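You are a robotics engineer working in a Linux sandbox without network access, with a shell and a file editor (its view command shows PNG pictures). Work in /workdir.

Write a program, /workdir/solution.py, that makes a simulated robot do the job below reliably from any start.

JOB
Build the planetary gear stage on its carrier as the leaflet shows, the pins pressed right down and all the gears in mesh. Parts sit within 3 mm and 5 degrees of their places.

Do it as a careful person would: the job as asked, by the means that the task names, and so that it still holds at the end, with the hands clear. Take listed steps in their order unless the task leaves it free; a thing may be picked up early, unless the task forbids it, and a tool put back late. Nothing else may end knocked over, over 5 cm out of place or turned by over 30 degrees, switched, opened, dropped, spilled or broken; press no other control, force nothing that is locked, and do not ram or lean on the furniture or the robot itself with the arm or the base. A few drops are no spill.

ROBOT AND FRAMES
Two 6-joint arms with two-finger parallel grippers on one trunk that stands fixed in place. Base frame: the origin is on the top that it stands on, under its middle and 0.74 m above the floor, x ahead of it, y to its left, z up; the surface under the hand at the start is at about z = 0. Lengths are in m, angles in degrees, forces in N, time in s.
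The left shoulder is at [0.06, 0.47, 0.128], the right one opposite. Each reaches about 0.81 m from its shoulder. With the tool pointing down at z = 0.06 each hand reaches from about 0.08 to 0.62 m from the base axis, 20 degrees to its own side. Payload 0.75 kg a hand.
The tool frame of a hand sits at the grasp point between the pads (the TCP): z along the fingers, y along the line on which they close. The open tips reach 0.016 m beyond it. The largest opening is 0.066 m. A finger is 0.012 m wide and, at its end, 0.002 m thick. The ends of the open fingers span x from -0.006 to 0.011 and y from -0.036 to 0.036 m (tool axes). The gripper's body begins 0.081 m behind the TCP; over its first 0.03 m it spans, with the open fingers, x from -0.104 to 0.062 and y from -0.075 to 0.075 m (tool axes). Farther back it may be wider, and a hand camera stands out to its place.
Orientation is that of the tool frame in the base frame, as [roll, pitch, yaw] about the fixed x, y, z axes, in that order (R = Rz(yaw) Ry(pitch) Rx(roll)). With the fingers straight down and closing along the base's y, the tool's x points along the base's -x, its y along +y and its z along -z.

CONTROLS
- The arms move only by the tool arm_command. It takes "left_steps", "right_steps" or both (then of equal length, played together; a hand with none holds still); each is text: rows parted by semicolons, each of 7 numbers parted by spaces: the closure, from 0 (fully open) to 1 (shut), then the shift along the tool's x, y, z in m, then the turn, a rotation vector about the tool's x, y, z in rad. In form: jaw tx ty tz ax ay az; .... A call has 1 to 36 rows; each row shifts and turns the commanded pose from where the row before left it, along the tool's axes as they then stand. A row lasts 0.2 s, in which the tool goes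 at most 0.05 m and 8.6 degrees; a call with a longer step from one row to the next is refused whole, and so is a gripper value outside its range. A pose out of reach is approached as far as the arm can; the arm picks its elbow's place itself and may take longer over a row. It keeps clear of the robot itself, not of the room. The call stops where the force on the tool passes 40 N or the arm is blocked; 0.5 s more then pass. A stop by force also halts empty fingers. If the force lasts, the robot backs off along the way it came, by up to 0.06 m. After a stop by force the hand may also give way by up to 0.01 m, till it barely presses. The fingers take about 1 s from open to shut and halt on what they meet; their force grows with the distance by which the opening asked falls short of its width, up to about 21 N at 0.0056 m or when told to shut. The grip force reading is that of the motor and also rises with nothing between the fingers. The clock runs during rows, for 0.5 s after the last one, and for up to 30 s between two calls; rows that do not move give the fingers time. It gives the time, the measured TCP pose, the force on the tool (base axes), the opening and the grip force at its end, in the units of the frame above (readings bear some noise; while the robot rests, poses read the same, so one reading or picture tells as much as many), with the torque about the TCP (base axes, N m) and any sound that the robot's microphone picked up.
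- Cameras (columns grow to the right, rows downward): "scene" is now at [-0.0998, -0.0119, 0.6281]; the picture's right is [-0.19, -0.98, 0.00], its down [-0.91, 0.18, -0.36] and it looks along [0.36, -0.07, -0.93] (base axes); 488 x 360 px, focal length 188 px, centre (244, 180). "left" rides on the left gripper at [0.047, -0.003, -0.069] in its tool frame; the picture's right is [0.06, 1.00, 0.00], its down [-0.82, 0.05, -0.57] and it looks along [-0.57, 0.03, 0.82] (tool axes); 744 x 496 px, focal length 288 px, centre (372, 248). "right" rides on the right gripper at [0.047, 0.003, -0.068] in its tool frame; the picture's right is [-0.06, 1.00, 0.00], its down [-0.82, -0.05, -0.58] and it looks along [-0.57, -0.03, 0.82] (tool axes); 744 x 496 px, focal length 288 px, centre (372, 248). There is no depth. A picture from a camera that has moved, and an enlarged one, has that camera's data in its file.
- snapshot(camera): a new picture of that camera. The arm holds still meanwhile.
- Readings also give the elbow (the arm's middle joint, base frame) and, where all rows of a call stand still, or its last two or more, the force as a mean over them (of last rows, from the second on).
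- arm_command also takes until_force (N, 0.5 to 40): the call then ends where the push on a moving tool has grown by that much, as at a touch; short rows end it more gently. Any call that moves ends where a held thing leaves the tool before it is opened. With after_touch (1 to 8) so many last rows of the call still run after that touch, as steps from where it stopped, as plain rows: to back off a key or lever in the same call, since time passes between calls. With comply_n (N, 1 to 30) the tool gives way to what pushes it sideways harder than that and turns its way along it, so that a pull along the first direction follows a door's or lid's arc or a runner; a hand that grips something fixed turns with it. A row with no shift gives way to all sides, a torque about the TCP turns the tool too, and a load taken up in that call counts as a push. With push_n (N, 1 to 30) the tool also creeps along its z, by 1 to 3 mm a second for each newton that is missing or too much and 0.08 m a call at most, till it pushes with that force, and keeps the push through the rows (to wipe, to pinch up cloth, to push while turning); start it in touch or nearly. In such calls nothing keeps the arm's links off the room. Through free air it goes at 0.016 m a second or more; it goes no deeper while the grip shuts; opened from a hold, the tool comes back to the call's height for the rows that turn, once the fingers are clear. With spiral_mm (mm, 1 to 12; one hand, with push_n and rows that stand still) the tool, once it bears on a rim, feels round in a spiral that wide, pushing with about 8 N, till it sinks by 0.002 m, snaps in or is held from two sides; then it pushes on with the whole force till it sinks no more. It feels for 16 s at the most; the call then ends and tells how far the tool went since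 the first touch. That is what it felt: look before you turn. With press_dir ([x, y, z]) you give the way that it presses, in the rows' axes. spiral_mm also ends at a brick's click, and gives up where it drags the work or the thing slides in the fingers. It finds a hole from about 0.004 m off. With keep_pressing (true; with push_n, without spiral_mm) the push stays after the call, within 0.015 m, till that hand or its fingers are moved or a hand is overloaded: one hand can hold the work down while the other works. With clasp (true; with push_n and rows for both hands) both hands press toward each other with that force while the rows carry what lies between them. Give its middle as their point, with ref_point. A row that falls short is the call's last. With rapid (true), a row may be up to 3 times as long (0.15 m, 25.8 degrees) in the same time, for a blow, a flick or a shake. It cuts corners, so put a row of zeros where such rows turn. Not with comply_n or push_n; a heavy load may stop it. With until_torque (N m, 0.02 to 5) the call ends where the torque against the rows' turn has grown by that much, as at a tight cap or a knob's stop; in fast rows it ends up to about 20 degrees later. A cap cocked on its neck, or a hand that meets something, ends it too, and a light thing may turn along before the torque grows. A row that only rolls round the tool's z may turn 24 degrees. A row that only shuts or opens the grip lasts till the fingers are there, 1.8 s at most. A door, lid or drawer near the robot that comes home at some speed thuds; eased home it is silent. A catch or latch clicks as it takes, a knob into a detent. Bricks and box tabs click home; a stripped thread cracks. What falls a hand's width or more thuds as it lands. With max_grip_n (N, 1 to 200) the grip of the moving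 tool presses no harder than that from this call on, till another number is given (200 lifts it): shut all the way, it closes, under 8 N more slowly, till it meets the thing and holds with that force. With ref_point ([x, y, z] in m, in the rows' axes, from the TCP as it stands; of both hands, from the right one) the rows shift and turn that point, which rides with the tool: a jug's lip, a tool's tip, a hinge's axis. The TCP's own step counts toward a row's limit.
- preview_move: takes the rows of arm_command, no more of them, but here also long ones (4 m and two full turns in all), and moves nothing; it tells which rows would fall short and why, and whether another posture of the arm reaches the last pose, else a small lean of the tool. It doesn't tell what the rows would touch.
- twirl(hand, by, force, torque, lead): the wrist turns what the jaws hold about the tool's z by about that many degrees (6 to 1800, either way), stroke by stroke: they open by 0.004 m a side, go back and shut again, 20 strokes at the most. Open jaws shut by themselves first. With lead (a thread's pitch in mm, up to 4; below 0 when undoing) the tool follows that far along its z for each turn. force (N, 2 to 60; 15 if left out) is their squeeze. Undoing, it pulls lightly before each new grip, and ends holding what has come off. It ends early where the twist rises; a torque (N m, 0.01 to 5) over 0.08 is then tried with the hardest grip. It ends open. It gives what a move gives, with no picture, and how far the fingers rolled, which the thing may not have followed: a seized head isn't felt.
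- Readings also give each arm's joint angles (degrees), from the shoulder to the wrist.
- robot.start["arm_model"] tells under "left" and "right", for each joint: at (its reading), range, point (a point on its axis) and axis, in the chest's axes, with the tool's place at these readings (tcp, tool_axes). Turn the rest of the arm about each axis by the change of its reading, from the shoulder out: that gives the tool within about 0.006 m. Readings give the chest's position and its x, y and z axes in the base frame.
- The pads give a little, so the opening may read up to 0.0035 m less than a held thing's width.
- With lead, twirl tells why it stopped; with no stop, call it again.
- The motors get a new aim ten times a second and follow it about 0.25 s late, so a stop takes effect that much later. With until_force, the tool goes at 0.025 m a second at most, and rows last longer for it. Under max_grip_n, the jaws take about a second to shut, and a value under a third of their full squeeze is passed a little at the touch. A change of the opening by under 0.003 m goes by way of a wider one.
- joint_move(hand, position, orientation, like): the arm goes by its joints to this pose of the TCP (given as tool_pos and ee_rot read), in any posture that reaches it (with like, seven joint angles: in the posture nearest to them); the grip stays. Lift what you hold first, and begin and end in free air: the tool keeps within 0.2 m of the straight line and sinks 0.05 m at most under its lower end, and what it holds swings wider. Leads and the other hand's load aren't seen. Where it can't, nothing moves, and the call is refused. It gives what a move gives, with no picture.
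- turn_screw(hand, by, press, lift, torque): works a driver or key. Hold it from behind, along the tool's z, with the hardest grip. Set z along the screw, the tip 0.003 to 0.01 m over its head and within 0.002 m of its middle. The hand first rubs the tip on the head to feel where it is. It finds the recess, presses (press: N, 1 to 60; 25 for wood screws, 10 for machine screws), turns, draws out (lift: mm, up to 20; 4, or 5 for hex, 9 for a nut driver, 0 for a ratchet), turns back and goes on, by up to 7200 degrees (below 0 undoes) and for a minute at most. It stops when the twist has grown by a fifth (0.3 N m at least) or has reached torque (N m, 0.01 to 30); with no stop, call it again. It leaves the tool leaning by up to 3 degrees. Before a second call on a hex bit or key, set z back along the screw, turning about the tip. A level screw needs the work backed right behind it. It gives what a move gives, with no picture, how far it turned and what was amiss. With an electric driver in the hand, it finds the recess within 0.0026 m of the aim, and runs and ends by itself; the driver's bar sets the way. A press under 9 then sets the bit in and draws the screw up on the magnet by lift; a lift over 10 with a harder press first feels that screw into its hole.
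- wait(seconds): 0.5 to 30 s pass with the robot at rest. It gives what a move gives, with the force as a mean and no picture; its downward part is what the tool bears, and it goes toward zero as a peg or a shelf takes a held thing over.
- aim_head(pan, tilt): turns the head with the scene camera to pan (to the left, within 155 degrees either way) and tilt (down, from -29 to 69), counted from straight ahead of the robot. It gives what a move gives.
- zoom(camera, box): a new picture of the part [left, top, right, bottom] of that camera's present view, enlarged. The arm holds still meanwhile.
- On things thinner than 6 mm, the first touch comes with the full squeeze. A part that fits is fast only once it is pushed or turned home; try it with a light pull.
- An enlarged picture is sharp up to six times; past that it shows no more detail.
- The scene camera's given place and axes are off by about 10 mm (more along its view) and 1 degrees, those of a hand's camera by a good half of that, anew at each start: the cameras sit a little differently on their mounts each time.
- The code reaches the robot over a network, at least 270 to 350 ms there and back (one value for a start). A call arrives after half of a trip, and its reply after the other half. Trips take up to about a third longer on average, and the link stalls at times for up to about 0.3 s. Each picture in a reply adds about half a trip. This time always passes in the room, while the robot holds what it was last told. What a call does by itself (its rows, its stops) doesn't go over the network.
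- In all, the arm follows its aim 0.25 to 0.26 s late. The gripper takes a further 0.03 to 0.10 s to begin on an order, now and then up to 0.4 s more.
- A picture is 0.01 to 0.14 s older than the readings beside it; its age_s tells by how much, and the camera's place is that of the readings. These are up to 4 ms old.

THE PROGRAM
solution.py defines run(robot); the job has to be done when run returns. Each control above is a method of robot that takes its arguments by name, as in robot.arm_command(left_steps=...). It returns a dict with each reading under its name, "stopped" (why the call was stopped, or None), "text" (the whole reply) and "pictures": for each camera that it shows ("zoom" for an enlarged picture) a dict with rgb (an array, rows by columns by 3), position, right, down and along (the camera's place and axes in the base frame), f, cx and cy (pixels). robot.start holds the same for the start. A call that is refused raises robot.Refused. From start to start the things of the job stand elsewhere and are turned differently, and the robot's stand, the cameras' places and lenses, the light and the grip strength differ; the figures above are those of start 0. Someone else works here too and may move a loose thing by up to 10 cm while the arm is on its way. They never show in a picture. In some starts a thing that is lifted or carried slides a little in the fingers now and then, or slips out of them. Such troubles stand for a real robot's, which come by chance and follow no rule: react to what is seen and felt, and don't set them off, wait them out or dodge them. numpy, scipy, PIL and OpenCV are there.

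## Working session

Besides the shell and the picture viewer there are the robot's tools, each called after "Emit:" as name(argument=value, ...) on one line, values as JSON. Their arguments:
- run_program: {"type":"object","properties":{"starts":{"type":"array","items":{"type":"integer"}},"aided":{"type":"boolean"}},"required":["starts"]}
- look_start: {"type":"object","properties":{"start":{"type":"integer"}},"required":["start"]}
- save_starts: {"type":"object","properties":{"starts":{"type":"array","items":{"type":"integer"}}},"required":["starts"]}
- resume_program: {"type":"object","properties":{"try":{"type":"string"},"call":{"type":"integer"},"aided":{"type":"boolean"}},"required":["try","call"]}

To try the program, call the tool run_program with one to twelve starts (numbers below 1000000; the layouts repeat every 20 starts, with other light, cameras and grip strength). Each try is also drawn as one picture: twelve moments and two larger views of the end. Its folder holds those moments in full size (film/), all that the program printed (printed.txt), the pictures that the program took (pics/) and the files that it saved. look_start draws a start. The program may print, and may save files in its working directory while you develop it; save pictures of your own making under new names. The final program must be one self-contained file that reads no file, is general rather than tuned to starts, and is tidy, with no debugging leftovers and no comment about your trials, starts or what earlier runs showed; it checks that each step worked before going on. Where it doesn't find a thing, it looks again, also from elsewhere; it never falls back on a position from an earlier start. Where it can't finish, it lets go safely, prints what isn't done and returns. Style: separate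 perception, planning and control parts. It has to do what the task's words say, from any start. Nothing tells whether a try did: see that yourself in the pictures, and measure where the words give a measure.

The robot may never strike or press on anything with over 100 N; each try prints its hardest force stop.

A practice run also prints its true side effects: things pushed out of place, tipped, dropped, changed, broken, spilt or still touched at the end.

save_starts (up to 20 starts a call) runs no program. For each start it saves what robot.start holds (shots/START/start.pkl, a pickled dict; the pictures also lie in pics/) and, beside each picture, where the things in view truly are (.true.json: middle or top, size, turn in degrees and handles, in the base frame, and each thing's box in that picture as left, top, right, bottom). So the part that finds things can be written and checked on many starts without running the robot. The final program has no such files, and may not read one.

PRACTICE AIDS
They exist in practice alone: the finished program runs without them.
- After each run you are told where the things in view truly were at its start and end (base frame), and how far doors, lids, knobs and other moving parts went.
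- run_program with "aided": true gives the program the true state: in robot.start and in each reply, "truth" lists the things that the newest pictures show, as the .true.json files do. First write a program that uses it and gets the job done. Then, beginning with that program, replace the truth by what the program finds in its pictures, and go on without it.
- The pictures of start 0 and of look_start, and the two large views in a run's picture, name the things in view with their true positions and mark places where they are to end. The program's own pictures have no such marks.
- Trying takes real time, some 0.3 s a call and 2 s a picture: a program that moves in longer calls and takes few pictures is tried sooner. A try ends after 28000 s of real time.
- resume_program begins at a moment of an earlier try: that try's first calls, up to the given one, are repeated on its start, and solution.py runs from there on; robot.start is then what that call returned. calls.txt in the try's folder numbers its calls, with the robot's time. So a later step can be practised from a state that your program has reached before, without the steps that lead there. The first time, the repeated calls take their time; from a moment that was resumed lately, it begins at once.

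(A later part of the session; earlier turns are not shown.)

```bash
cd /workdir; cat src/c_parts.py src/e_sight.py
```

```text
# ======================================================================================
# Perception: the things of the job, drawn in millimetres, standing on their origins
# ======================================================================================

STATIONS = [33 * MM * heading(k * 120 * DEG) for k in range(3)]     # the carrier's outer holes
RACK_SLOTS = np.array([(-69, 0, 4), (-27, 0, 4), (15, 0, 4), (69, 0, 6)]) * MM      # three pins, then the sun
FINGERTIP = np.array([3.0, 0.0, 18.0]) * MM                         # between the tips, in the hand's frame
PAD = FINGERTIP - 4 * MM * UP                                       # where the fingers hold things
WIDEST = 66 * MM


def pin_shape():
    s = Shape()
    s.circle(4.8, 40, count=20)
    s.circle(6, 38.8, count=20)
    s.circle(6, 1.2, count=32)
    s.barrel(6, 2, 38, count=14)
    s.tube(0, 6, 0.5, 39)
    return s.in_metres()


def bush_shape():
    s = Shape()
    s.circle(12, 1.7, count=40)
    s.circle(12, 0.3, BLUER, count=40)
    s.circle(9, 15.7, count=28)
    s.circle(8.2, 16.5, count=28)
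    s.circle(6.7, 16.5, LIGHTER, count=24)
    s.circle(6.15, 15.9, count=16)
    s.barrel(9, 3, 15, count=5)
    s.tube(6.1, 9, 0, 16)
    s.tube(6.1, 12, 0, 1.9)
    return s.in_metres()


def planet_shape():
    s = Shape()
    s.circle(15.5, 14, DARKER, count=54)
    s.circle(10.05, 14, LIGHTER)
    s.circle(9.2, 13.2, count=24)
    s.circle(9.2, 1.0, count=24)
    s.tube(9.2, 19.2, 0.5, 12)
    s.tube(9.2, 15.5, 0.5, 13.4)
    return s.in_metres()


def sun_shape():
    s = Shape()
    s.circle(4.5, 60, count=20)
    s.circle(6, 58.5, count=20)
    s.barrel(6, 27, 58, count=12)
    s.circle(12.4, 26, DARKER, count=45)
    s.tube(0, 6, 26, 58.7)
    s.tube(0, 16.2, 12, 24)
    s.tube(0, 5, 0, 12)
    return s.in_metres()


def ring_shape():
    s = Shape()
    s.circle(62, 13.7, count=90)
    s.circle(62, 0.3, LIGHTER, count=90)
    s.circle(54.5, 14, count=90)
    s.tube(49.5, 62, 0, 13.5)
    return s.in_metres()


def plate_shape():
    s = Shape()
    rim = []
    for k in range(3):
        here, beyond, out = (heading((k * 120 + turn) * DEG) for turn in (0, 120, 60))
        s.circle(10.2, 6, DARKER, at=33 * here, count=10, arc=((k * 120 - 60) * DEG, (k * 120 + 60) * DEG))
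        s.line(33 * here + 10.2 * out + 6 * UP, 33 * beyond + 10.2 * out + 6 * UP, out, DARKER, count=20)
        s.circle(6.5, 5.2, LIGHTER, at=33 * here, count=16)
        rim += [33 * here + 10 * heading((k * 120 + turn) * DEG) for turn in (-60, -20, 20, 60)]
    s.circle(13, 19.7)
    s.circle(7.0, 20, LIGHTER, count=24)
    s.circle(6.2, 19.2, count=24)
    s.prism(rim, 0, 5.2)
    s.tube(6.2, 13, 0, 19.3)
    return s.in_metres()


def fixture_shape():
    """The base plate with its three posts, and the carrier; its x axis points at an outer hole."""
    s = Shape()
    s.circle(45.5, 26, DARKER, count=90)
    s.circle(5.13, 26, LIGHTER, count=20)
    s.tube(0, 45.5, 10, 26)
    for k, station in enumerate(STATIONS):
        s.circle(6.08, 26, LIGHTER, at=station / MM, count=20)
        u = heading((k * 120 + 60) * DEG)
        v = np.cross(UP, u)
        top = [53.1 * u - 9.3 * v, 74.7 * u - 9.3 * v, 74.7 * u + 9.3 * v, 53.1 * u + 9.3 * v]
        for a, b, out in zip(top, np.roll(top, -1, 0), (-v, u, v, -u)):
            s.line(a + 0.12 * (b - a) + 27.2 * UP, b + 0.12 * (a - b) + 27.2 * UP, out, count=7)
        s.prism(top, 10, 27.2)
        s.tube(0, 4.2, 27, 38, at=66.5 * u)
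    for k in range(4):
        u, v = heading(k * 90 * DEG), heading((k + 1) * 90 * DEG)
        s.line(82.1 * u - 70 * v + 9.6 * UP, 82.1 * u + 70 * v + 9.6 * UP, u, count=24)
        s.circle(4.58, 10.1, LIGHTER, at=68.75 * (u + v), count=12)
    s.prism([(x, y) for x in (-82, 82) for y in (-82, 82)], 0, 9.5)
    return s.in_metres()


def rack_shape():
    s = Shape()
    for side in (-1, 1):
        s.line((-85, 16 * side, 15.5), (85, 16 * side, 15.5), (0, side, 0), DARKER, count=40)
        s.line((89 * side, -11, 15.5), (89 * side, 11, 15.5), (side, 0, 0), DARKER, count=8)
        s.circle(4.6, 6.5, LIGHTER, at=(97 * side, 0), count=12)
    for slot in RACK_SLOTS[:3]:
        s.circle(7.25, 15.6, LIGHTER, at=slot / MM, count=16)
    s.prism([(x, y) for x in (-89, 89) for y in (-16, 16)], 0, 15.6)
    s.prism([(x, y) for x in (-104, 104) for y in (-17, 17)], 0, 5)
    return s.in_metres()


def finger_corners(width, z):
    """Corners of both fingers' sections at a height z along the hand, in metres."""
    back = FINGERTIP[2] - z
    return np.array([[(x, side * (width / 2 + y), z) for x in (-2 * MM - 0.363 * back, 8 * MM + 0.189 * back)
                      for y in (0.1 * back, 1.5 * MM + 0.478 * back)] for side in (-1, 1)])


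def finger_shape(width):
    s = Shape()
    tips, middles, roots = (finger_corners(width, z * MM) for z in (18, -17, -60))
    for side, tip, middle, root in zip((-1, 1), tips, middles, roots):
        s.line(tip[0], tip[2], UP, LIGHTER, count=12)
        s.line(tip[2] + [0, side * 0.4 * MM, 0], tip[3] - [0, side * 0.4 * MM, 0], (1, 0, 0), LIGHTER, 3, 2)
        s.line(tip[0], middle[0], (-1, 0, 0), LIGHTER, count=24)
        s.line(tip[3], tip[3] + 0.85 * (middle[3] - tip[3]), (0.3, side, 0.5), LIGHTER, count=24)
        s.block(np.r_[tip, root])
        s.block(np.r_[middle, root, root + [0, side * 0.06, 0]])
    return s


def stand_shape():
    """The robot's foot, the pole that leans back from it to the head, and the bases of both arms."""
    s = Shape()
    s.tube(0, 50, 0, 55)
    s.tube(0, 38, 55, 110)
    s.block([22 * heading(k * 45 * DEG) + centre for k in range(8) for centre in ((0, 0, 100), (-85, 0, 520))])
    for side in (-1, 1):
        centre = np.array([60, 470 * side, 0])
        for out in (heading(-side * 90 * DEG), heading(-side * 135 * DEG)):
            along = 36 * np.cross(UP, out)
            s.line(centre + 102 * out - along, centre + 102 * out + along, out, LIGHTER, count=30)
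        s.prism([centre + 109 * heading((22.5 + 45 * k) * DEG) for k in range(8)], 0, 22)
        s.prism([centre + (x, y, 0) for x in (-200, 0) for y in (-50, 50)], 0, 70)
        s.tube(0, 70, 22, 170, at=centre)
    return s.in_metres()


class Kind:
    """A kind of part, with its measures given in millimetres.

    The fingers hold it by a wall of the given width, whose middle is wall from its axis, with their
    tips at the height grip. In the stage it stands at the height seat, and on its way down it meets
    its guide at entry above that. period is the turn that brings it onto itself (0 for a round part).
    """

    def __init__(self, name, shape, radius, height, width, grip, seat, entry, wall=0.0, period=0.0, play=0.0):
        self.name, self.shape, self.period, self.play = name, shape, period, play
        self.radius, self.height, self.width = radius * MM, height * MM, width * MM
        self.grip, self.seat, self.entry, self.wall = grip * MM, seat * MM, entry * MM, wall * MM
        self.opening = self.width + 20 * MM


PIN = Kind("pin", pin_shape(), 6, 40, width=12, grip=27, seat=14, entry=12)
BUSH = Kind("bush", bush_shape(), 12, 16.5, width=18, grip=6, seat=26, entry=28)
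PLANET = Kind("planet", planet_shape(), 19.5, 14, width=38.5, grip=4, seat=28, entry=26)
RING = Kind("ring", ring_shape(), 62, 14, width=12.5, grip=3, seat=28, entry=14, wall=55.7, play=3 * DEG)
SUN = Kind("sun", sun_shape(), 16.5, 60, width=12, grip=44, seat=16, entry=14, play=14 * DEG)
PLATE = Kind("plate", plate_shape(), 43, 20, width=26, grip=9, seat=42.5, entry=33.5, period=120 * DEG, play=2 * DEG)
FIXTURE, RACK, STAND = fixture_shape(), rack_shape(), stand_shape()


# ======================================================================================
# Perception: what is known of the bench, and what the cameras add to it
# ======================================================================================

class Part:
    def __init__(self, kind, T, racked=False):
        self.kind, self.T, self.racked = kind, T, racked


class Bench:
    """Where things are. A part is either loose, built into the stage or in a hand."""

    def __init__(self):
        self.fixture = self.rack = None
        self.card = Shape()
        self.loose, self.built = [], []

    def stage(self):
        return [(FIXTURE, self.fixture)] + [(part.kind.shape, part.T) for part in self.built]

    def store(self):
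        return [(RACK, self.rack)] + [(part.kind.shape, part.T) for part in self.loose if part.racked]

    def things(self, without=None):
        parts = [(part.kind.shape, part.T) for part in self.loose + self.built if part is not without]
        return [(FIXTURE, self.fixture), (RACK, self.rack), (self.card, pose())] + parts

    def survey(self, overview):
        """Takes in an overview; tells whether fixture and rack are known."""
        if self.fixture is None:
            self.fixture = next((fit.T for fit in overview.find([(FIXTURE, pose())], 20 * MM, 120 * DEG, 2)
                                 if fit.score > 0.55), None)
        if self.rack is None:
            stored = [(kind, pose(slot)) for kind, slot in zip((PIN, PIN, PIN, SUN), RACK_SLOTS)]
            members = [(RACK, pose())] + [(kind.shape, T) for kind, T in stored]
            self.rack = next((fit.T for fit in overview.find(members, 15 * MM, 180 * DEG, 3) if fit.score > 0.5), None)
            if self.rack is not None:
                self.loose = [Part(kind, self.rack @ T, racked=True) for kind, T in stored]
        if self.fixture is None or self.rack is None:
            return False
        self.card = overview.leaflet()
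        self.loose = [part for part in self.loose if part.racked]
        for kind, z, count, least in ((RING, 13, 3, 0.5), (PLATE, 5, 5, 0.5), (PLANET, 13, 9, 0.6), (BUSH, 8, 10, 0.62)):
            for fit in overview.find([(kind.shape, pose())], z * MM, kind.period, count):
                taken = any(np.linalg.norm((part.T - fit.T)[:2, 3]) < 15 * MM for part in self.loose + self.built)
                if fit.score > least and not taken:
                    self.loose.append(Part(kind, fit.T))
        return True


class Eye:
    """The camera of one hand."""

    def __init__(self, arm, bench):
        self.arm, self.bench = arm, bench
        self.view = None

    def find_mount(self, view):
        """Finds how the camera sits on the hand from the fingers that it shows."""
        fit = fit_shapes([view], self.arm.reported_mount, [(finger_shape(self.arm.width), pose())], pose(),
                         spread(6 * MM, 0.5 * DEG), search=0.15, draws=6)
        self.arm.mount = inverse(fit.T) @ self.arm.reported_mount
        return fit.score

    def look(self, at=None, zoom=2.0):
        """Takes a picture, enlarged round a point if one is given."""
        box = None
        if at is not None:
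            whole = self.arm.first_view
            half = whole.size / zoom / 2
            middle = np.clip(whole.pixels(carry(inverse(self.arm.camera), at)), half, whole.size - half)
            box = [int(round(value)) for value in (*(middle - half), *(middle + half))]
        self.view = self.arm.look(box)

    def _in_hand(self):
        """What rides with the hand and can hide other things."""
        arm = self.arm
        if arm.part is None:
            return [(finger_shape(arm.width), arm.hand, 1 * MM)]
        return [(finger_shape(arm.part.kind.width), arm.hand, 1 * MM), (arm.part.kind.shape, arm.hand @ arm.grip, 1 * MM)]

    def locate_hand(self, landmarks, lasting=True, doubt=None):
        """Corrects the hand's pose by the landmarks in the picture; tells whether they were found."""
        arm, hand = self.arm, self.arm.hand
        members = [(shape, inverse(hand) @ T) for shape, T in landmarks]
        prior = 2 * arm.calibration.doubt(arm.q) + spread(1.5 * MM, 0.6 * DEG)
        if len(arm.calibration.sightings) < 1:
            fit = fit_shapes([self.view], arm.camera, members, hand, spread(12 * MM, 2 * DEG), self._in_hand(),
                             search=0.16, reach=0.04, draws=10)
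        else:
            fit = fit_shapes([self.view], arm.camera, members, hand, prior, self._in_hand(), search=0.05, reach=0.02)
        if fit.score < 0.45 or fit.count < 40:
            return False
        covariance = fit.covariance if doubt is None else fit.covariance + doubt
        arm.calibration.learn(arm.q, hand @ inverse(fit.T) @ hand, covariance, lasting)
        return True

    def find(self, part, shift, rise, tilt=0.7 * DEG):
        """Fits a part that is off its known place by about so much."""
        kind = part.kind
        hiding = self._in_hand() + [(shape, T, 0.5 * MM) for shape, T in self.bench.things(without=part)
                                    if shape is not RACK] + [(RACK, self.bench.rack, -1 * MM)]
        distance = np.linalg.norm((self.arm.camera - part.T)[:3, 3])
        prior = spread(shift, tilt, rise, 5 * DEG if kind.period else 0)
        return fit_shapes([self.view], self.arm.camera, [(kind.shape, pose())], part.T, prior, hiding,
                          search=2.5 * shift / distance, draws=2)

    def find_held(self, slid=1.0):
        """Fits the pose of the held part in the hand."""
        arm, kind = self.arm, self.arm.part.kind
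        deviation = np.r_[np.array([2, 0.7, 2]) * MM, np.array([4 if kind.wall else 1.5, 3, 3 if kind.period or kind.wall else 0.01]) * DEG]
        held = inverse(pose(PAD)) @ arm.grip
        hiding = [(finger_shape(kind.width), pose(), 0.3 * MM)] + [(shape, inverse(arm.hand) @ T, -0.5 * MM) for shape, T in self.bench.stage()]
        fit = fit_shapes([self.view], arm.mount, [(kind.shape, held)], pose(PAD), np.diag((slid * deviation) ** 2),
                         hiding, search=0.04 * slid, draws=4)
        return Fit(fit.T @ held, fit.covariance, fit.score, fit.count)
```

```bash
cd /workdir; cat src/d_scene.py src/f_plan.py src/g_linkage.py
```

```text
# ======================================================================================
# Perception: finding things in the head camera's view of the bench
# ======================================================================================

BENCH_AREA = np.array([[-0.18, -0.54], [0.43, 0.54]])


def stitch(pictures):
    """One picture from enlarged parts of the same view."""
    f = min(p["f"] for p in pictures)
    low = np.min([np.array([-p["cx"], -p["cy"]]) / p["f"] for p in pictures], 0)
    high = np.max([(np.array(p["rgb"].shape[1::-1]) - [p["cx"], p["cy"]]) / p["f"] for p in pictures], 0)
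    (width, height), (cx, cy) = ((high - low) * f).astype(int), -low * f
    rgb = np.empty((height, width, 3), np.uint8)
    rgb[:] = np.median(np.vstack([p["rgb"][::8, ::8, :3].reshape(-1, 3) for p in pictures]), 0)
    for p in pictures:
        s = f / p["f"]
        placing = np.array([[s, 0, cx - 0.5 - s * (p["cx"] - 0.5)], [0, s, cy - 0.5 - s * (p["cy"] - 0.5)]])
        cv2.warpAffine(np.ascontiguousarray(p["rgb"][:, :, :3]), placing, (width, height), rgb,
                       cv2.INTER_LINEAR, cv2.BORDER_TRANSPARENT)
    return dict(pictures[0], rgb=rgb, f=f, cx=cx, cy=cy)


class Overview:
    """A view of the whole bench. Things are sought by their plan and confirmed by their edges."""

    CELL = 2 * MM

    def __init__(self, view):
        eye = pose(view.reported[:3, 3])
        stand = fit_shapes([view], view.reported, [(STAND, inverse(eye))], eye, spread(12 * MM, 1.2 * DEG, 16 * MM),
                           search=0.09, reach=0.03, draws=8)
        self.view, self.camera, self.score = view, eye @ inverse(stand.T) @ view.reported, stand.score
        self.grid = np.stack(np.meshgrid(*[np.arange(a, b, self.CELL) for a, b in BENCH_AREA.T], indexing="ij"), -1)
        smooth = cv2.GaussianBlur(view.channels, (0, 0), 1.0)
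        smooth[..., 0] = np.log(smooth[..., 0])
        self.lighter, self.warmer = np.moveaxis(smooth - self.bare_bench(smooth), 2, 0)
        self.foreign = np.clip(np.maximum((self.warmer - 0.02) / 0.06, (-0.3 - self.lighter) / 0.3), 0, 1)

    def bare_bench(self, image):
        """What the image would be with nothing on the bench."""
        middle = self.plan(image, 0)[50:-50, 90:-90]
        coarse = cv2.resize(image, None, fx=0.1, fy=0.1, interpolation=cv2.INTER_AREA)
        usual = np.median(middle, (0, 1))
        coarse[(np.abs(coarse - usual) > [0.4, 0.13]).any(2)] = usual
        return cv2.resize(median_filter(coarse, (15, 15, 1)), image.shape[1::-1])

    def plan(self, image, z):
        """The image as seen from above, for things at the height z."""
        points = np.dstack([self.grid, np.full(self.grid.shape[:2], z)])
        return self.view.sample(image.astype(np.float32), self.view.pixels(carry(inverse(self.camera), points)))

    def likely_places(self, shape, z, yaws, count):
        """Poses at which the shape's section at z lies on something foreign, with bare bench around it."""
        plan = self.plan(self.foreign, z)
        s = np.arange(-50, 51) * self.CELL
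        cells = np.stack(np.meshgrid(s, s, [z], indexing="ij"), -1).reshape(-1, 3)
        scores = []
        for yaw in yaws:
            gap = shape.distance(cells @ about_z(yaw)).reshape(len(s), -1)
            inside, around = gap < 0, (gap > 2 * MM) & (gap < 8 * MM)
            scores.append(cv2.filter2D(plan, -1, (inside / inside.sum() - 0.7 * around / around.sum()).astype(np.float32)))
        best = np.max(scores, 0)
        peaks = np.argwhere((best >= cv2.dilate(best, np.ones((11, 11)))) & (best > 0.3))
        peaks = sorted(map(tuple, peaks), key=lambda cell: -best[cell])[:count]
        return [upright(*self.grid[cell], 0, yaws[np.argmax([score[cell] for score in scores])]) for cell in peaks]

    def find(self, members, z, period=0.0, count=4, blockers=()):
        """Fits of a group whose first shape's section at z repeats after the turn period; the best first."""
        yaws = np.arange(0, period, 4 * DEG) if period else [0.0]
        turns = np.arange(0, 6.28, period) if period else [0.0]
        fits = []
        for T in self.likely_places(members[0][0], z, yaws, count):
            guesses = [T @ upright(0, 0, 0, turn) for turn in turns]
            prior = spread(4 * MM, 0.5 * DEG, 2 * MM, 4 * DEG if period else 0)
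            fit = max((fit_shapes([self.view], self.camera, members, guess, prior, blockers, search=0.015, reach=0.008)
                       for guess in guesses), key=lambda fit: fit.score)
            fits.append(Fit(self.on_bench(fit.T, z), fit.covariance, fit.score, fit.count))
        return sorted(fits, key=lambda fit: -fit.score)

    def on_bench(self, T, z):
        """The upright pose on the bench that looks like T."""
        eye, seen = self.camera[:3, 3], carry(T, UP * z)
        x, y, _ = eye + (seen - eye) * (eye[2] - z) / (eye[2] - seen[2])
        return upright(x, y, 0, bearing(T[:3, 0]))

    def leaflet(self):
        """A solid around the printed tent card: the large, light patches with much detail on them."""
        light = self.plan((self.warmer > 0.06) & (self.lighter > -0.16), 0) > 0.5
        detail = self.plan(np.linalg.norm(self.view.gradients(0.8)[..., ::2], axis=2) > 0.15, 0)
        card = Shape()
        for contour in cv2.findContours(light.astype(np.uint8), cv2.RETR_EXTERNAL, cv2.CHAIN_APPROX_SIMPLE)[0]:
            hull = cv2.convexHull(contour)[:, 0]
            inside = cv2.erode(cv2.fillConvexPoly(np.zeros(light.shape, np.uint8), hull, 1), np.ones((5, 5))) > 0
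            foot = self.grid[hull[:, 1], hull[:, 0]]
            at_border = (np.abs(foot[:, 0, None] - BENCH_AREA[:, 0]) < 0.02).any()
            if at_border and np.ptp(foot[:, 1]) > 0.1 and inside.any() and detail[inside].mean() > 0.06:
                away = np.array([np.sign(foot[:, 0].mean()), 0])
                card.block([(*(corner + back * away), z) for corner in foot for back, z in ((0, 0), (0.09, 0.27), (0.2, 0))])
        return card


# ======================================================================================
# Planning: the order of the job, grasps, viewpoints and routes
# ======================================================================================

# Balls round the gripper's rail, its cameras, its body and the wrist: centre and radius in the hand's frame.
GRIPPER = np.array([(0, y, -92, 16) for y in (-60, -30, 0, 30, 60)] + [(32, y, -90, 16) for y in (-32, 32)]
                   + [(47, 0, -80, 16), (-80, 0, -125, 28), (-45, 0, -125, 28), (0, 0, -130, 36), (0, 0, -200, 40)]) * MM
YAWS = np.arange(0, 360, 7.5) * DEG
TILTS = np.array([0, 10, -10, 20, -20, 30, -30]) * DEG


def stage_plan(fixture):
    """The kinds of parts in the leaflet's order, each with its place."""
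    plan = [(kind, station) for kind in (PIN, BUSH, PLANET) for station in STATIONS]
    plan += [(kind, np.zeros(3)) for kind in (RING, SUN, PLATE)]
    return [(kind, fixture @ pose(spot + UP * kind.seat)) for kind, spot in plan]


def grasp(kind, yaw, tilt):
    """The hand's pose in the frame of a part that it holds."""
    pad = pose((0, kind.wall, kind.grip + FINGERTIP[2] - PAD[2]), about_y(math.pi + tilt))
    return upright(0, 0, 0, yaw) @ pad @ pose(-PAD)


def hand_balls(width, kind=None, grip=None):
    """Balls that stand for the hand with its fingers this far apart, and for a part that it holds."""
    balls = [GRIPPER]
    for z in (18, 12, 5, -5, -17, -35, -60):
        corners = finger_corners(width, z * MM).reshape(-1, 3)
        points = np.r_[corners, (corners[[0, 1, 4, 5]] + corners[[2, 3, 6, 7]]) / 2]
        balls.append(np.c_[points, np.full(len(points), (0.5 + 0.05 * (18 - z)) * MM)])
    if kind is not None:
        rim = [kind.radius * heading(a) + UP * z for a in np.arange(0, 360, 15) * DEG for z in (0, kind.height)]
        balls.append(np.c_[carry(grip, rim), np.zeros(len(rim))])
    return np.vstack(balls)


def clearance(balls, solids):
    """The least gap between each set of balls (sets x balls x 4) and the placed solids."""
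    flat = balls.reshape(-1, 4)
    gaps = np.min([shape.distance(carry(inverse(T), flat[:, :3])) for shape, T in solids], 0) - flat[:, 3]
    return gaps.reshape(balls.shape[:2]).min(1)


def placed(balls, poses):
    return np.array([np.c_[carry(T, balls[:, :3]), balls[:, 3]] for T in poses])


class Planner:
    def __init__(self, bench):
        self.bench = bench

    def room(self, arm, joints, poses, balls, without=None):
        """Gaps to the things and the bench top, and to the robot itself, at each of the hand's poses."""
        hand = placed(balls, poses)
        things = np.minimum(clearance(hand, self.bench.things(without)), (hand[..., 2] - hand[..., 3]).min(1))
        chains = [arm.linkage.chain(q) for q in joints]
        forearm = np.array([np.c_[np.linspace(points[2], points[3], 6), [35 * MM] * 6] for _, points, _ in chains])
        as_read = placed(GRIPPER, [T for T, _, _ in chains])
        return things, clearance(np.concatenate([hand, forearm, as_read], 1), [(STAND, pose())])

    def costs(self, arm, poses, width, lift, without=None):
        """How ill each pose of the hand suits, when it has to be reached from lift above."""
        costs = np.full(len(poses), np.inf)
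        low = np.array([arm.calibration.joints(T, 1) for T in poses])
        high = np.array([arm.calibration.joints(raised(T, lift), 1) for T in poses])
        good = [k for k in range(len(poses)) if arm.linkage.allows(low[k]) and arm.linkage.allows(high[k])]
        if good:
            q, poses = low[good], [poses[k] for k in good]
            things, stand = self.room(arm, q, poses, hand_balls(width), without)
            stand = np.minimum(stand, self.room(arm, high[good], [raised(T, lift) for T in poses], GRIPPER)[1])
            stretch = np.maximum(55 * DEG - np.minimum(q[:, 2], high[good, 2]), 0) / (12 * DEG)
            cost = (np.maximum(4 * MM - things, 0) / (1.5 * MM)) ** 2 + (np.maximum(20 * MM - stand, 0) / (8 * MM)) ** 2
            cost += stretch ** 2 + (q[:, 3] / (45 * DEG)) ** 2 + (q[:, 5] / (120 * DEG)) ** 2
            costs[good] = np.where((things > 0) & (stand > 0), cost, np.inf)
        return costs

    def place_costs(self, arm, kind, home, grip):
        """The poses of the hand that bring a part with this grip home, and their costs."""
        turns = np.arange(3) * kind.period if kind.period else YAWS
        poses = [home @ upright(0, 0, 0, turn) @ inverse(grip) for turn in turns]
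        return poses, self.costs(arm, poses, kind.width + 6 * MM, kind.entry + 15 * MM)

    def choose_grasp(self, arms, part, home):
        """The arm and its grasp that suit both the pick and the place best."""
        kind, best = part.kind, (np.inf, None, None)
        for tilt in TILTS:
            leaning = (abs(tilt) / (10 * DEG)) ** 1.5
            for arm in arms if leaning < best[0] else ():
                grasps = [grasp(kind, yaw, tilt) for yaw in YAWS]
                costs = leaning + self.costs(arm, [part.T @ G for G in grasps], kind.opening, 0.06, part)
                if costs.min() < best[0]:
                    homes = self.costs(arm, [home @ G for G in grasps], kind.width + 6 * MM, kind.entry + 15 * MM)
                    costs += np.tile(homes.reshape(3, -1).min(0), 3) if kind.period else homes.min()
                    costs += 4 * np.linalg.norm((part.T[:3, 3] - arm.linkage.shoulder)[:2])
                    if costs.min() < best[0]:
                        best = (costs.min(), arm, grasps[costs.argmin()])
        return best[1:]

    def choose_place(self, arm, home):
        poses, costs = self.place_costs(arm, arm.part.kind, home, arm.grip)
        return poses[costs.argmin()] if np.isfinite(costs.min()) else None

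    def viewpoint(self, arm, target, height, turn=0.0):
        """A pose from which the hand's camera shows the target, turned about so much from the arm's line."""
        line = bearing(target - arm.linkage.shoulder)
        choices = [(yaw, tilt) for yaw in np.arange(-90, 91, 15) * DEG for tilt in TILTS[::2]]
        poses = [pose(target, about_z(line + yaw) @ about_y(math.pi + tilt)) @ pose((0.3 * height, 0, -height))
                 for yaw, tilt in choices]
        costs = self.costs(arm, poses, WIDEST, 0.0)
        costs += [((yaw - turn) / (30 * DEG)) ** 2 + (tilt / (15 * DEG)) ** 2 for yaw, tilt in choices]
        return poses[costs.argmin()] if np.isfinite(costs.min()) else None

    def route(self, arm, goal, margin=15 * MM):
        """Joint readings that take the hand up, across at the lowest clear height, and down to the goal."""
        balls = hand_balls(arm.width) if arm.part is None else hand_balls(arm.width, arm.part.kind, arm.grip)
        ends = [arm.hand, goal]
        options = [(rise, tuck) for rise in np.arange(0, 0.3, 0.015) for tuck in (0, 0.05, 0.1, 0.16)]
        for rise, tuck in sorted(options, key=sum):
            height = min(T[2, 3] for T in ends) + rise
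            tops = [raised(T, max(height - T[2, 3], 0)) for T in ends]
            outs = [(T[:3, 3] - arm.linkage.shoulder) * [1, 1, 0] for T in tops]
            tucked = [nudged(T, np.r_[-unit(out) * np.clip(np.linalg.norm(out) - 0.25, 0, tuck), 0, 0, 0])
                      for T, out in zip(tops, outs)]
            stops = [arm.calibration.joints(T, 2) for T in (tops[0], *tucked, tops[1])]
            if not all(map(arm.linkage.allows, stops)):
                continue
            across = [q for a, b in zip(stops, stops[1:]) for q in arm.swing(a, b)] or stops[-1:]
            things, stand = self.room(arm, across, [arm.calibration.hand(q) for q in across], balls)
            if things.min() > margin and stand.min() > min(stand[0], stand[-1], 12 * MM) - 2 * MM:
                return arm.line(tops[0]) + across + arm.line(goal, start=tops[1])
        return None


# ======================================================================================
# Control: the arm's linkage and its calibration
# ======================================================================================

class Linkage:
    """Waist, shoulder, elbow, forearm roll, wrist pitch and wrist roll, with the elbow up."""

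    UPPER_ARM = np.array([0.0596, 0.0, 0.300])
    FOREARM, HAND = 0.300, 0.1997
    LOW = np.array([-170, -100, 16, -100, -95, -165]) * DEG
    HIGH = np.array([170, 67, 170, 100, 122, 165]) * DEG

    def __init__(self, shoulder):
        self.shoulder = np.array(shoulder, float)

    def chain(self, q):
        """The tool's pose, and a point and the axis of each joint."""
        waist = about_z(q[0])
        forearm = waist @ about_y(q[1] + q[2])
        rolled = forearm @ about_z(q[3])
        tool = rolled @ about_y(q[4]) @ about_z(q[5])
        elbow = self.shoulder + waist @ about_y(q[1]) @ self.UPPER_ARM
        wrist = elbow + self.FOREARM * forearm[:, 2]
        points = np.array([self.shoulder, self.shoulder, elbow, wrist, wrist, wrist])
        axes = np.array([UP, waist[:, 1], waist[:, 1], forearm[:, 2], rolled[:, 1], tool[:, 2]])
        return pose(wrist + self.HAND * tool[:, 2], tool), points, axes

    def forward(self, q):
        return self.chain(q)[0]

    def jacobian(self, q, point):
        _, points, axes = self.chain(q)
        return np.c_[np.cross(axes, point - points), axes].T

    def joints(self, T):
        """Joint angles for a tool pose; a pose out of reach gives the stretched arm."""
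        wrist = T[:3, 3] - self.HAND * T[:3, 2] - self.shoulder
        out, upper = math.hypot(wrist[0], wrist[1]), np.linalg.norm(self.UPPER_ARM)
        bend = math.acos(np.clip((wrist @ wrist - upper ** 2 - self.FOREARM ** 2) / (2 * upper * self.FOREARM), -1, 1))
        rise = math.atan2(out, wrist[2]) - math.atan2(self.FOREARM * math.sin(bend), upper + self.FOREARM * math.cos(bend))
        crank = math.atan2(self.UPPER_ARM[0], self.UPPER_ARM[2])
        R = (about_z(bearing(wrist)) @ about_y(rise + bend)).T @ T[:3, :3]
        return np.array([bearing(wrist), rise - crank, bend + crank, bearing(R[:, 2]),
                         math.acos(np.clip(R[2, 2], -1, 1)), math.atan2(R[2, 1], -R[2, 0])])

    def allows(self, q):
        return bool((q > self.LOW).all() and (q < self.HIGH).all())

    def load(self, q):
        """The torque of the arm's own weight on each joint."""
        T, points, axes = self.chain(q)
        elbow, wrist = points[2], points[3]
        masses = [(1, 0.8, (self.shoulder + elbow) / 2), (2, 0.35, elbow + 0.35 * (wrist - elbow)),
                  (3, 0.45, elbow + 0.8 * (wrist - elbow)), (4, 0.15, wrist + 0.04 * T[:3, 2]),
                  (5, 0.6, wrist + 0.1 * T[:3, 2] - 0.01 * T[:3, 0])]
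        torque = np.zeros(6)
        for last, mass, centre in masses:
            lever = centre - points[:last + 1]
            torque[:last + 1] += 9.81 * mass * (lever[:, 0] * axes[:last + 1, 1] - lever[:, 1] * axes[:last + 1, 0])
        return torque


class Calibration:
    """Where a hand truly is at given joint readings, learnt from its camera's views of the fixture.

    Its values are the joints' offsets, the give of shoulder and elbow under load, the shift of the
    arm's base, and the shift and turn of the hand on the wrist.
    """

    USUAL = np.r_[np.zeros(6), -0.03 * DEG, -0.2 * DEG, np.zeros(9)]
    DEVIATION = np.r_[[2.5 * DEG] * 6, 0.05 * DEG, 0.15 * DEG, [2 * MM] * 3, [1.5 * MM] * 3, [0.5 * DEG] * 3]
    NOISE = spread(0.4 * MM, 0.15 * DEG)

    def __init__(self, linkage):
        self.linkage = linkage
        self.values, self.covariance = self.USUAL.copy(), np.diag(self.DEVIATION ** 2)
        self.sightings = []
        self.latest = None          # joints of the latest sighting, and what the model missed there

    def model(self, q, load):
        """The hand's pose, and its change with the values."""
        bent = q + self.values[:6]
        bent[1:3] += self.values[6:8] * load[1:3]
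        flange, points, axes = self.linkage.chain(bent)
        T = flange @ nudged(pose(), self.values[11:])
        joints = np.c_[np.cross(axes, T[:3, 3] - points), axes].T
        T[:3, 3] += self.values[8:11]
        return T, np.c_[joints, joints[:, 1:3] * load[1:3], np.eye(6, 3), np.kron(np.eye(2), flange[:3, :3])]

    def hand(self, q):
        T = self.model(q, self.linkage.load(q))[0]
        if self.latest is None:
            return T
        there, missed = self.latest
        return nudged(T, missed * math.exp(-np.sum(((q - there)[:5] / (20 * DEG)) ** 2)))

    def doubt(self, q):
        slopes = self.model(q, self.linkage.load(q))[1]
        return slopes @ self.covariance @ slopes.T + self.NOISE

    def joints(self, T, rounds=3):
        """The joint readings at which the hand is at T."""
        aim = T
        for _ in range(rounds):
            q = self.linkage.joints(aim)
            aim = nudged(self.linkage.forward(q), difference(T, self.hand(q)))
        return self.linkage.joints(aim)

    def learn(self, q, T, covariance, lasting=True):
        """Takes in a sighting of the hand; one made under load holds only until the next."""
        load = self.linkage.load(q)
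        if lasting:
            self.sightings.append((q, load, T, np.linalg.inv(covariance + self.NOISE)))
            for _ in range(3):
                self._improve()
        self.latest = (q, difference(T, self.model(q, load)[0]))

    def _improve(self):
        information = np.diag(self.DEVIATION ** -2.0)
        pull = information @ (self.USUAL - self.values)
        for q, load, seen, weight in self.sightings:
            T, slopes = self.model(q, load)
            error = difference(seen, T)
            if len(self.sightings) > 3:
                weight = weight / (1 + error @ weight @ error / 30)
            information = information + slopes.T @ weight @ slopes
            pull = pull + slopes.T @ weight @ error
        self.covariance = np.linalg.inv(information)
        self.values = self.values + self.covariance @ pull
```

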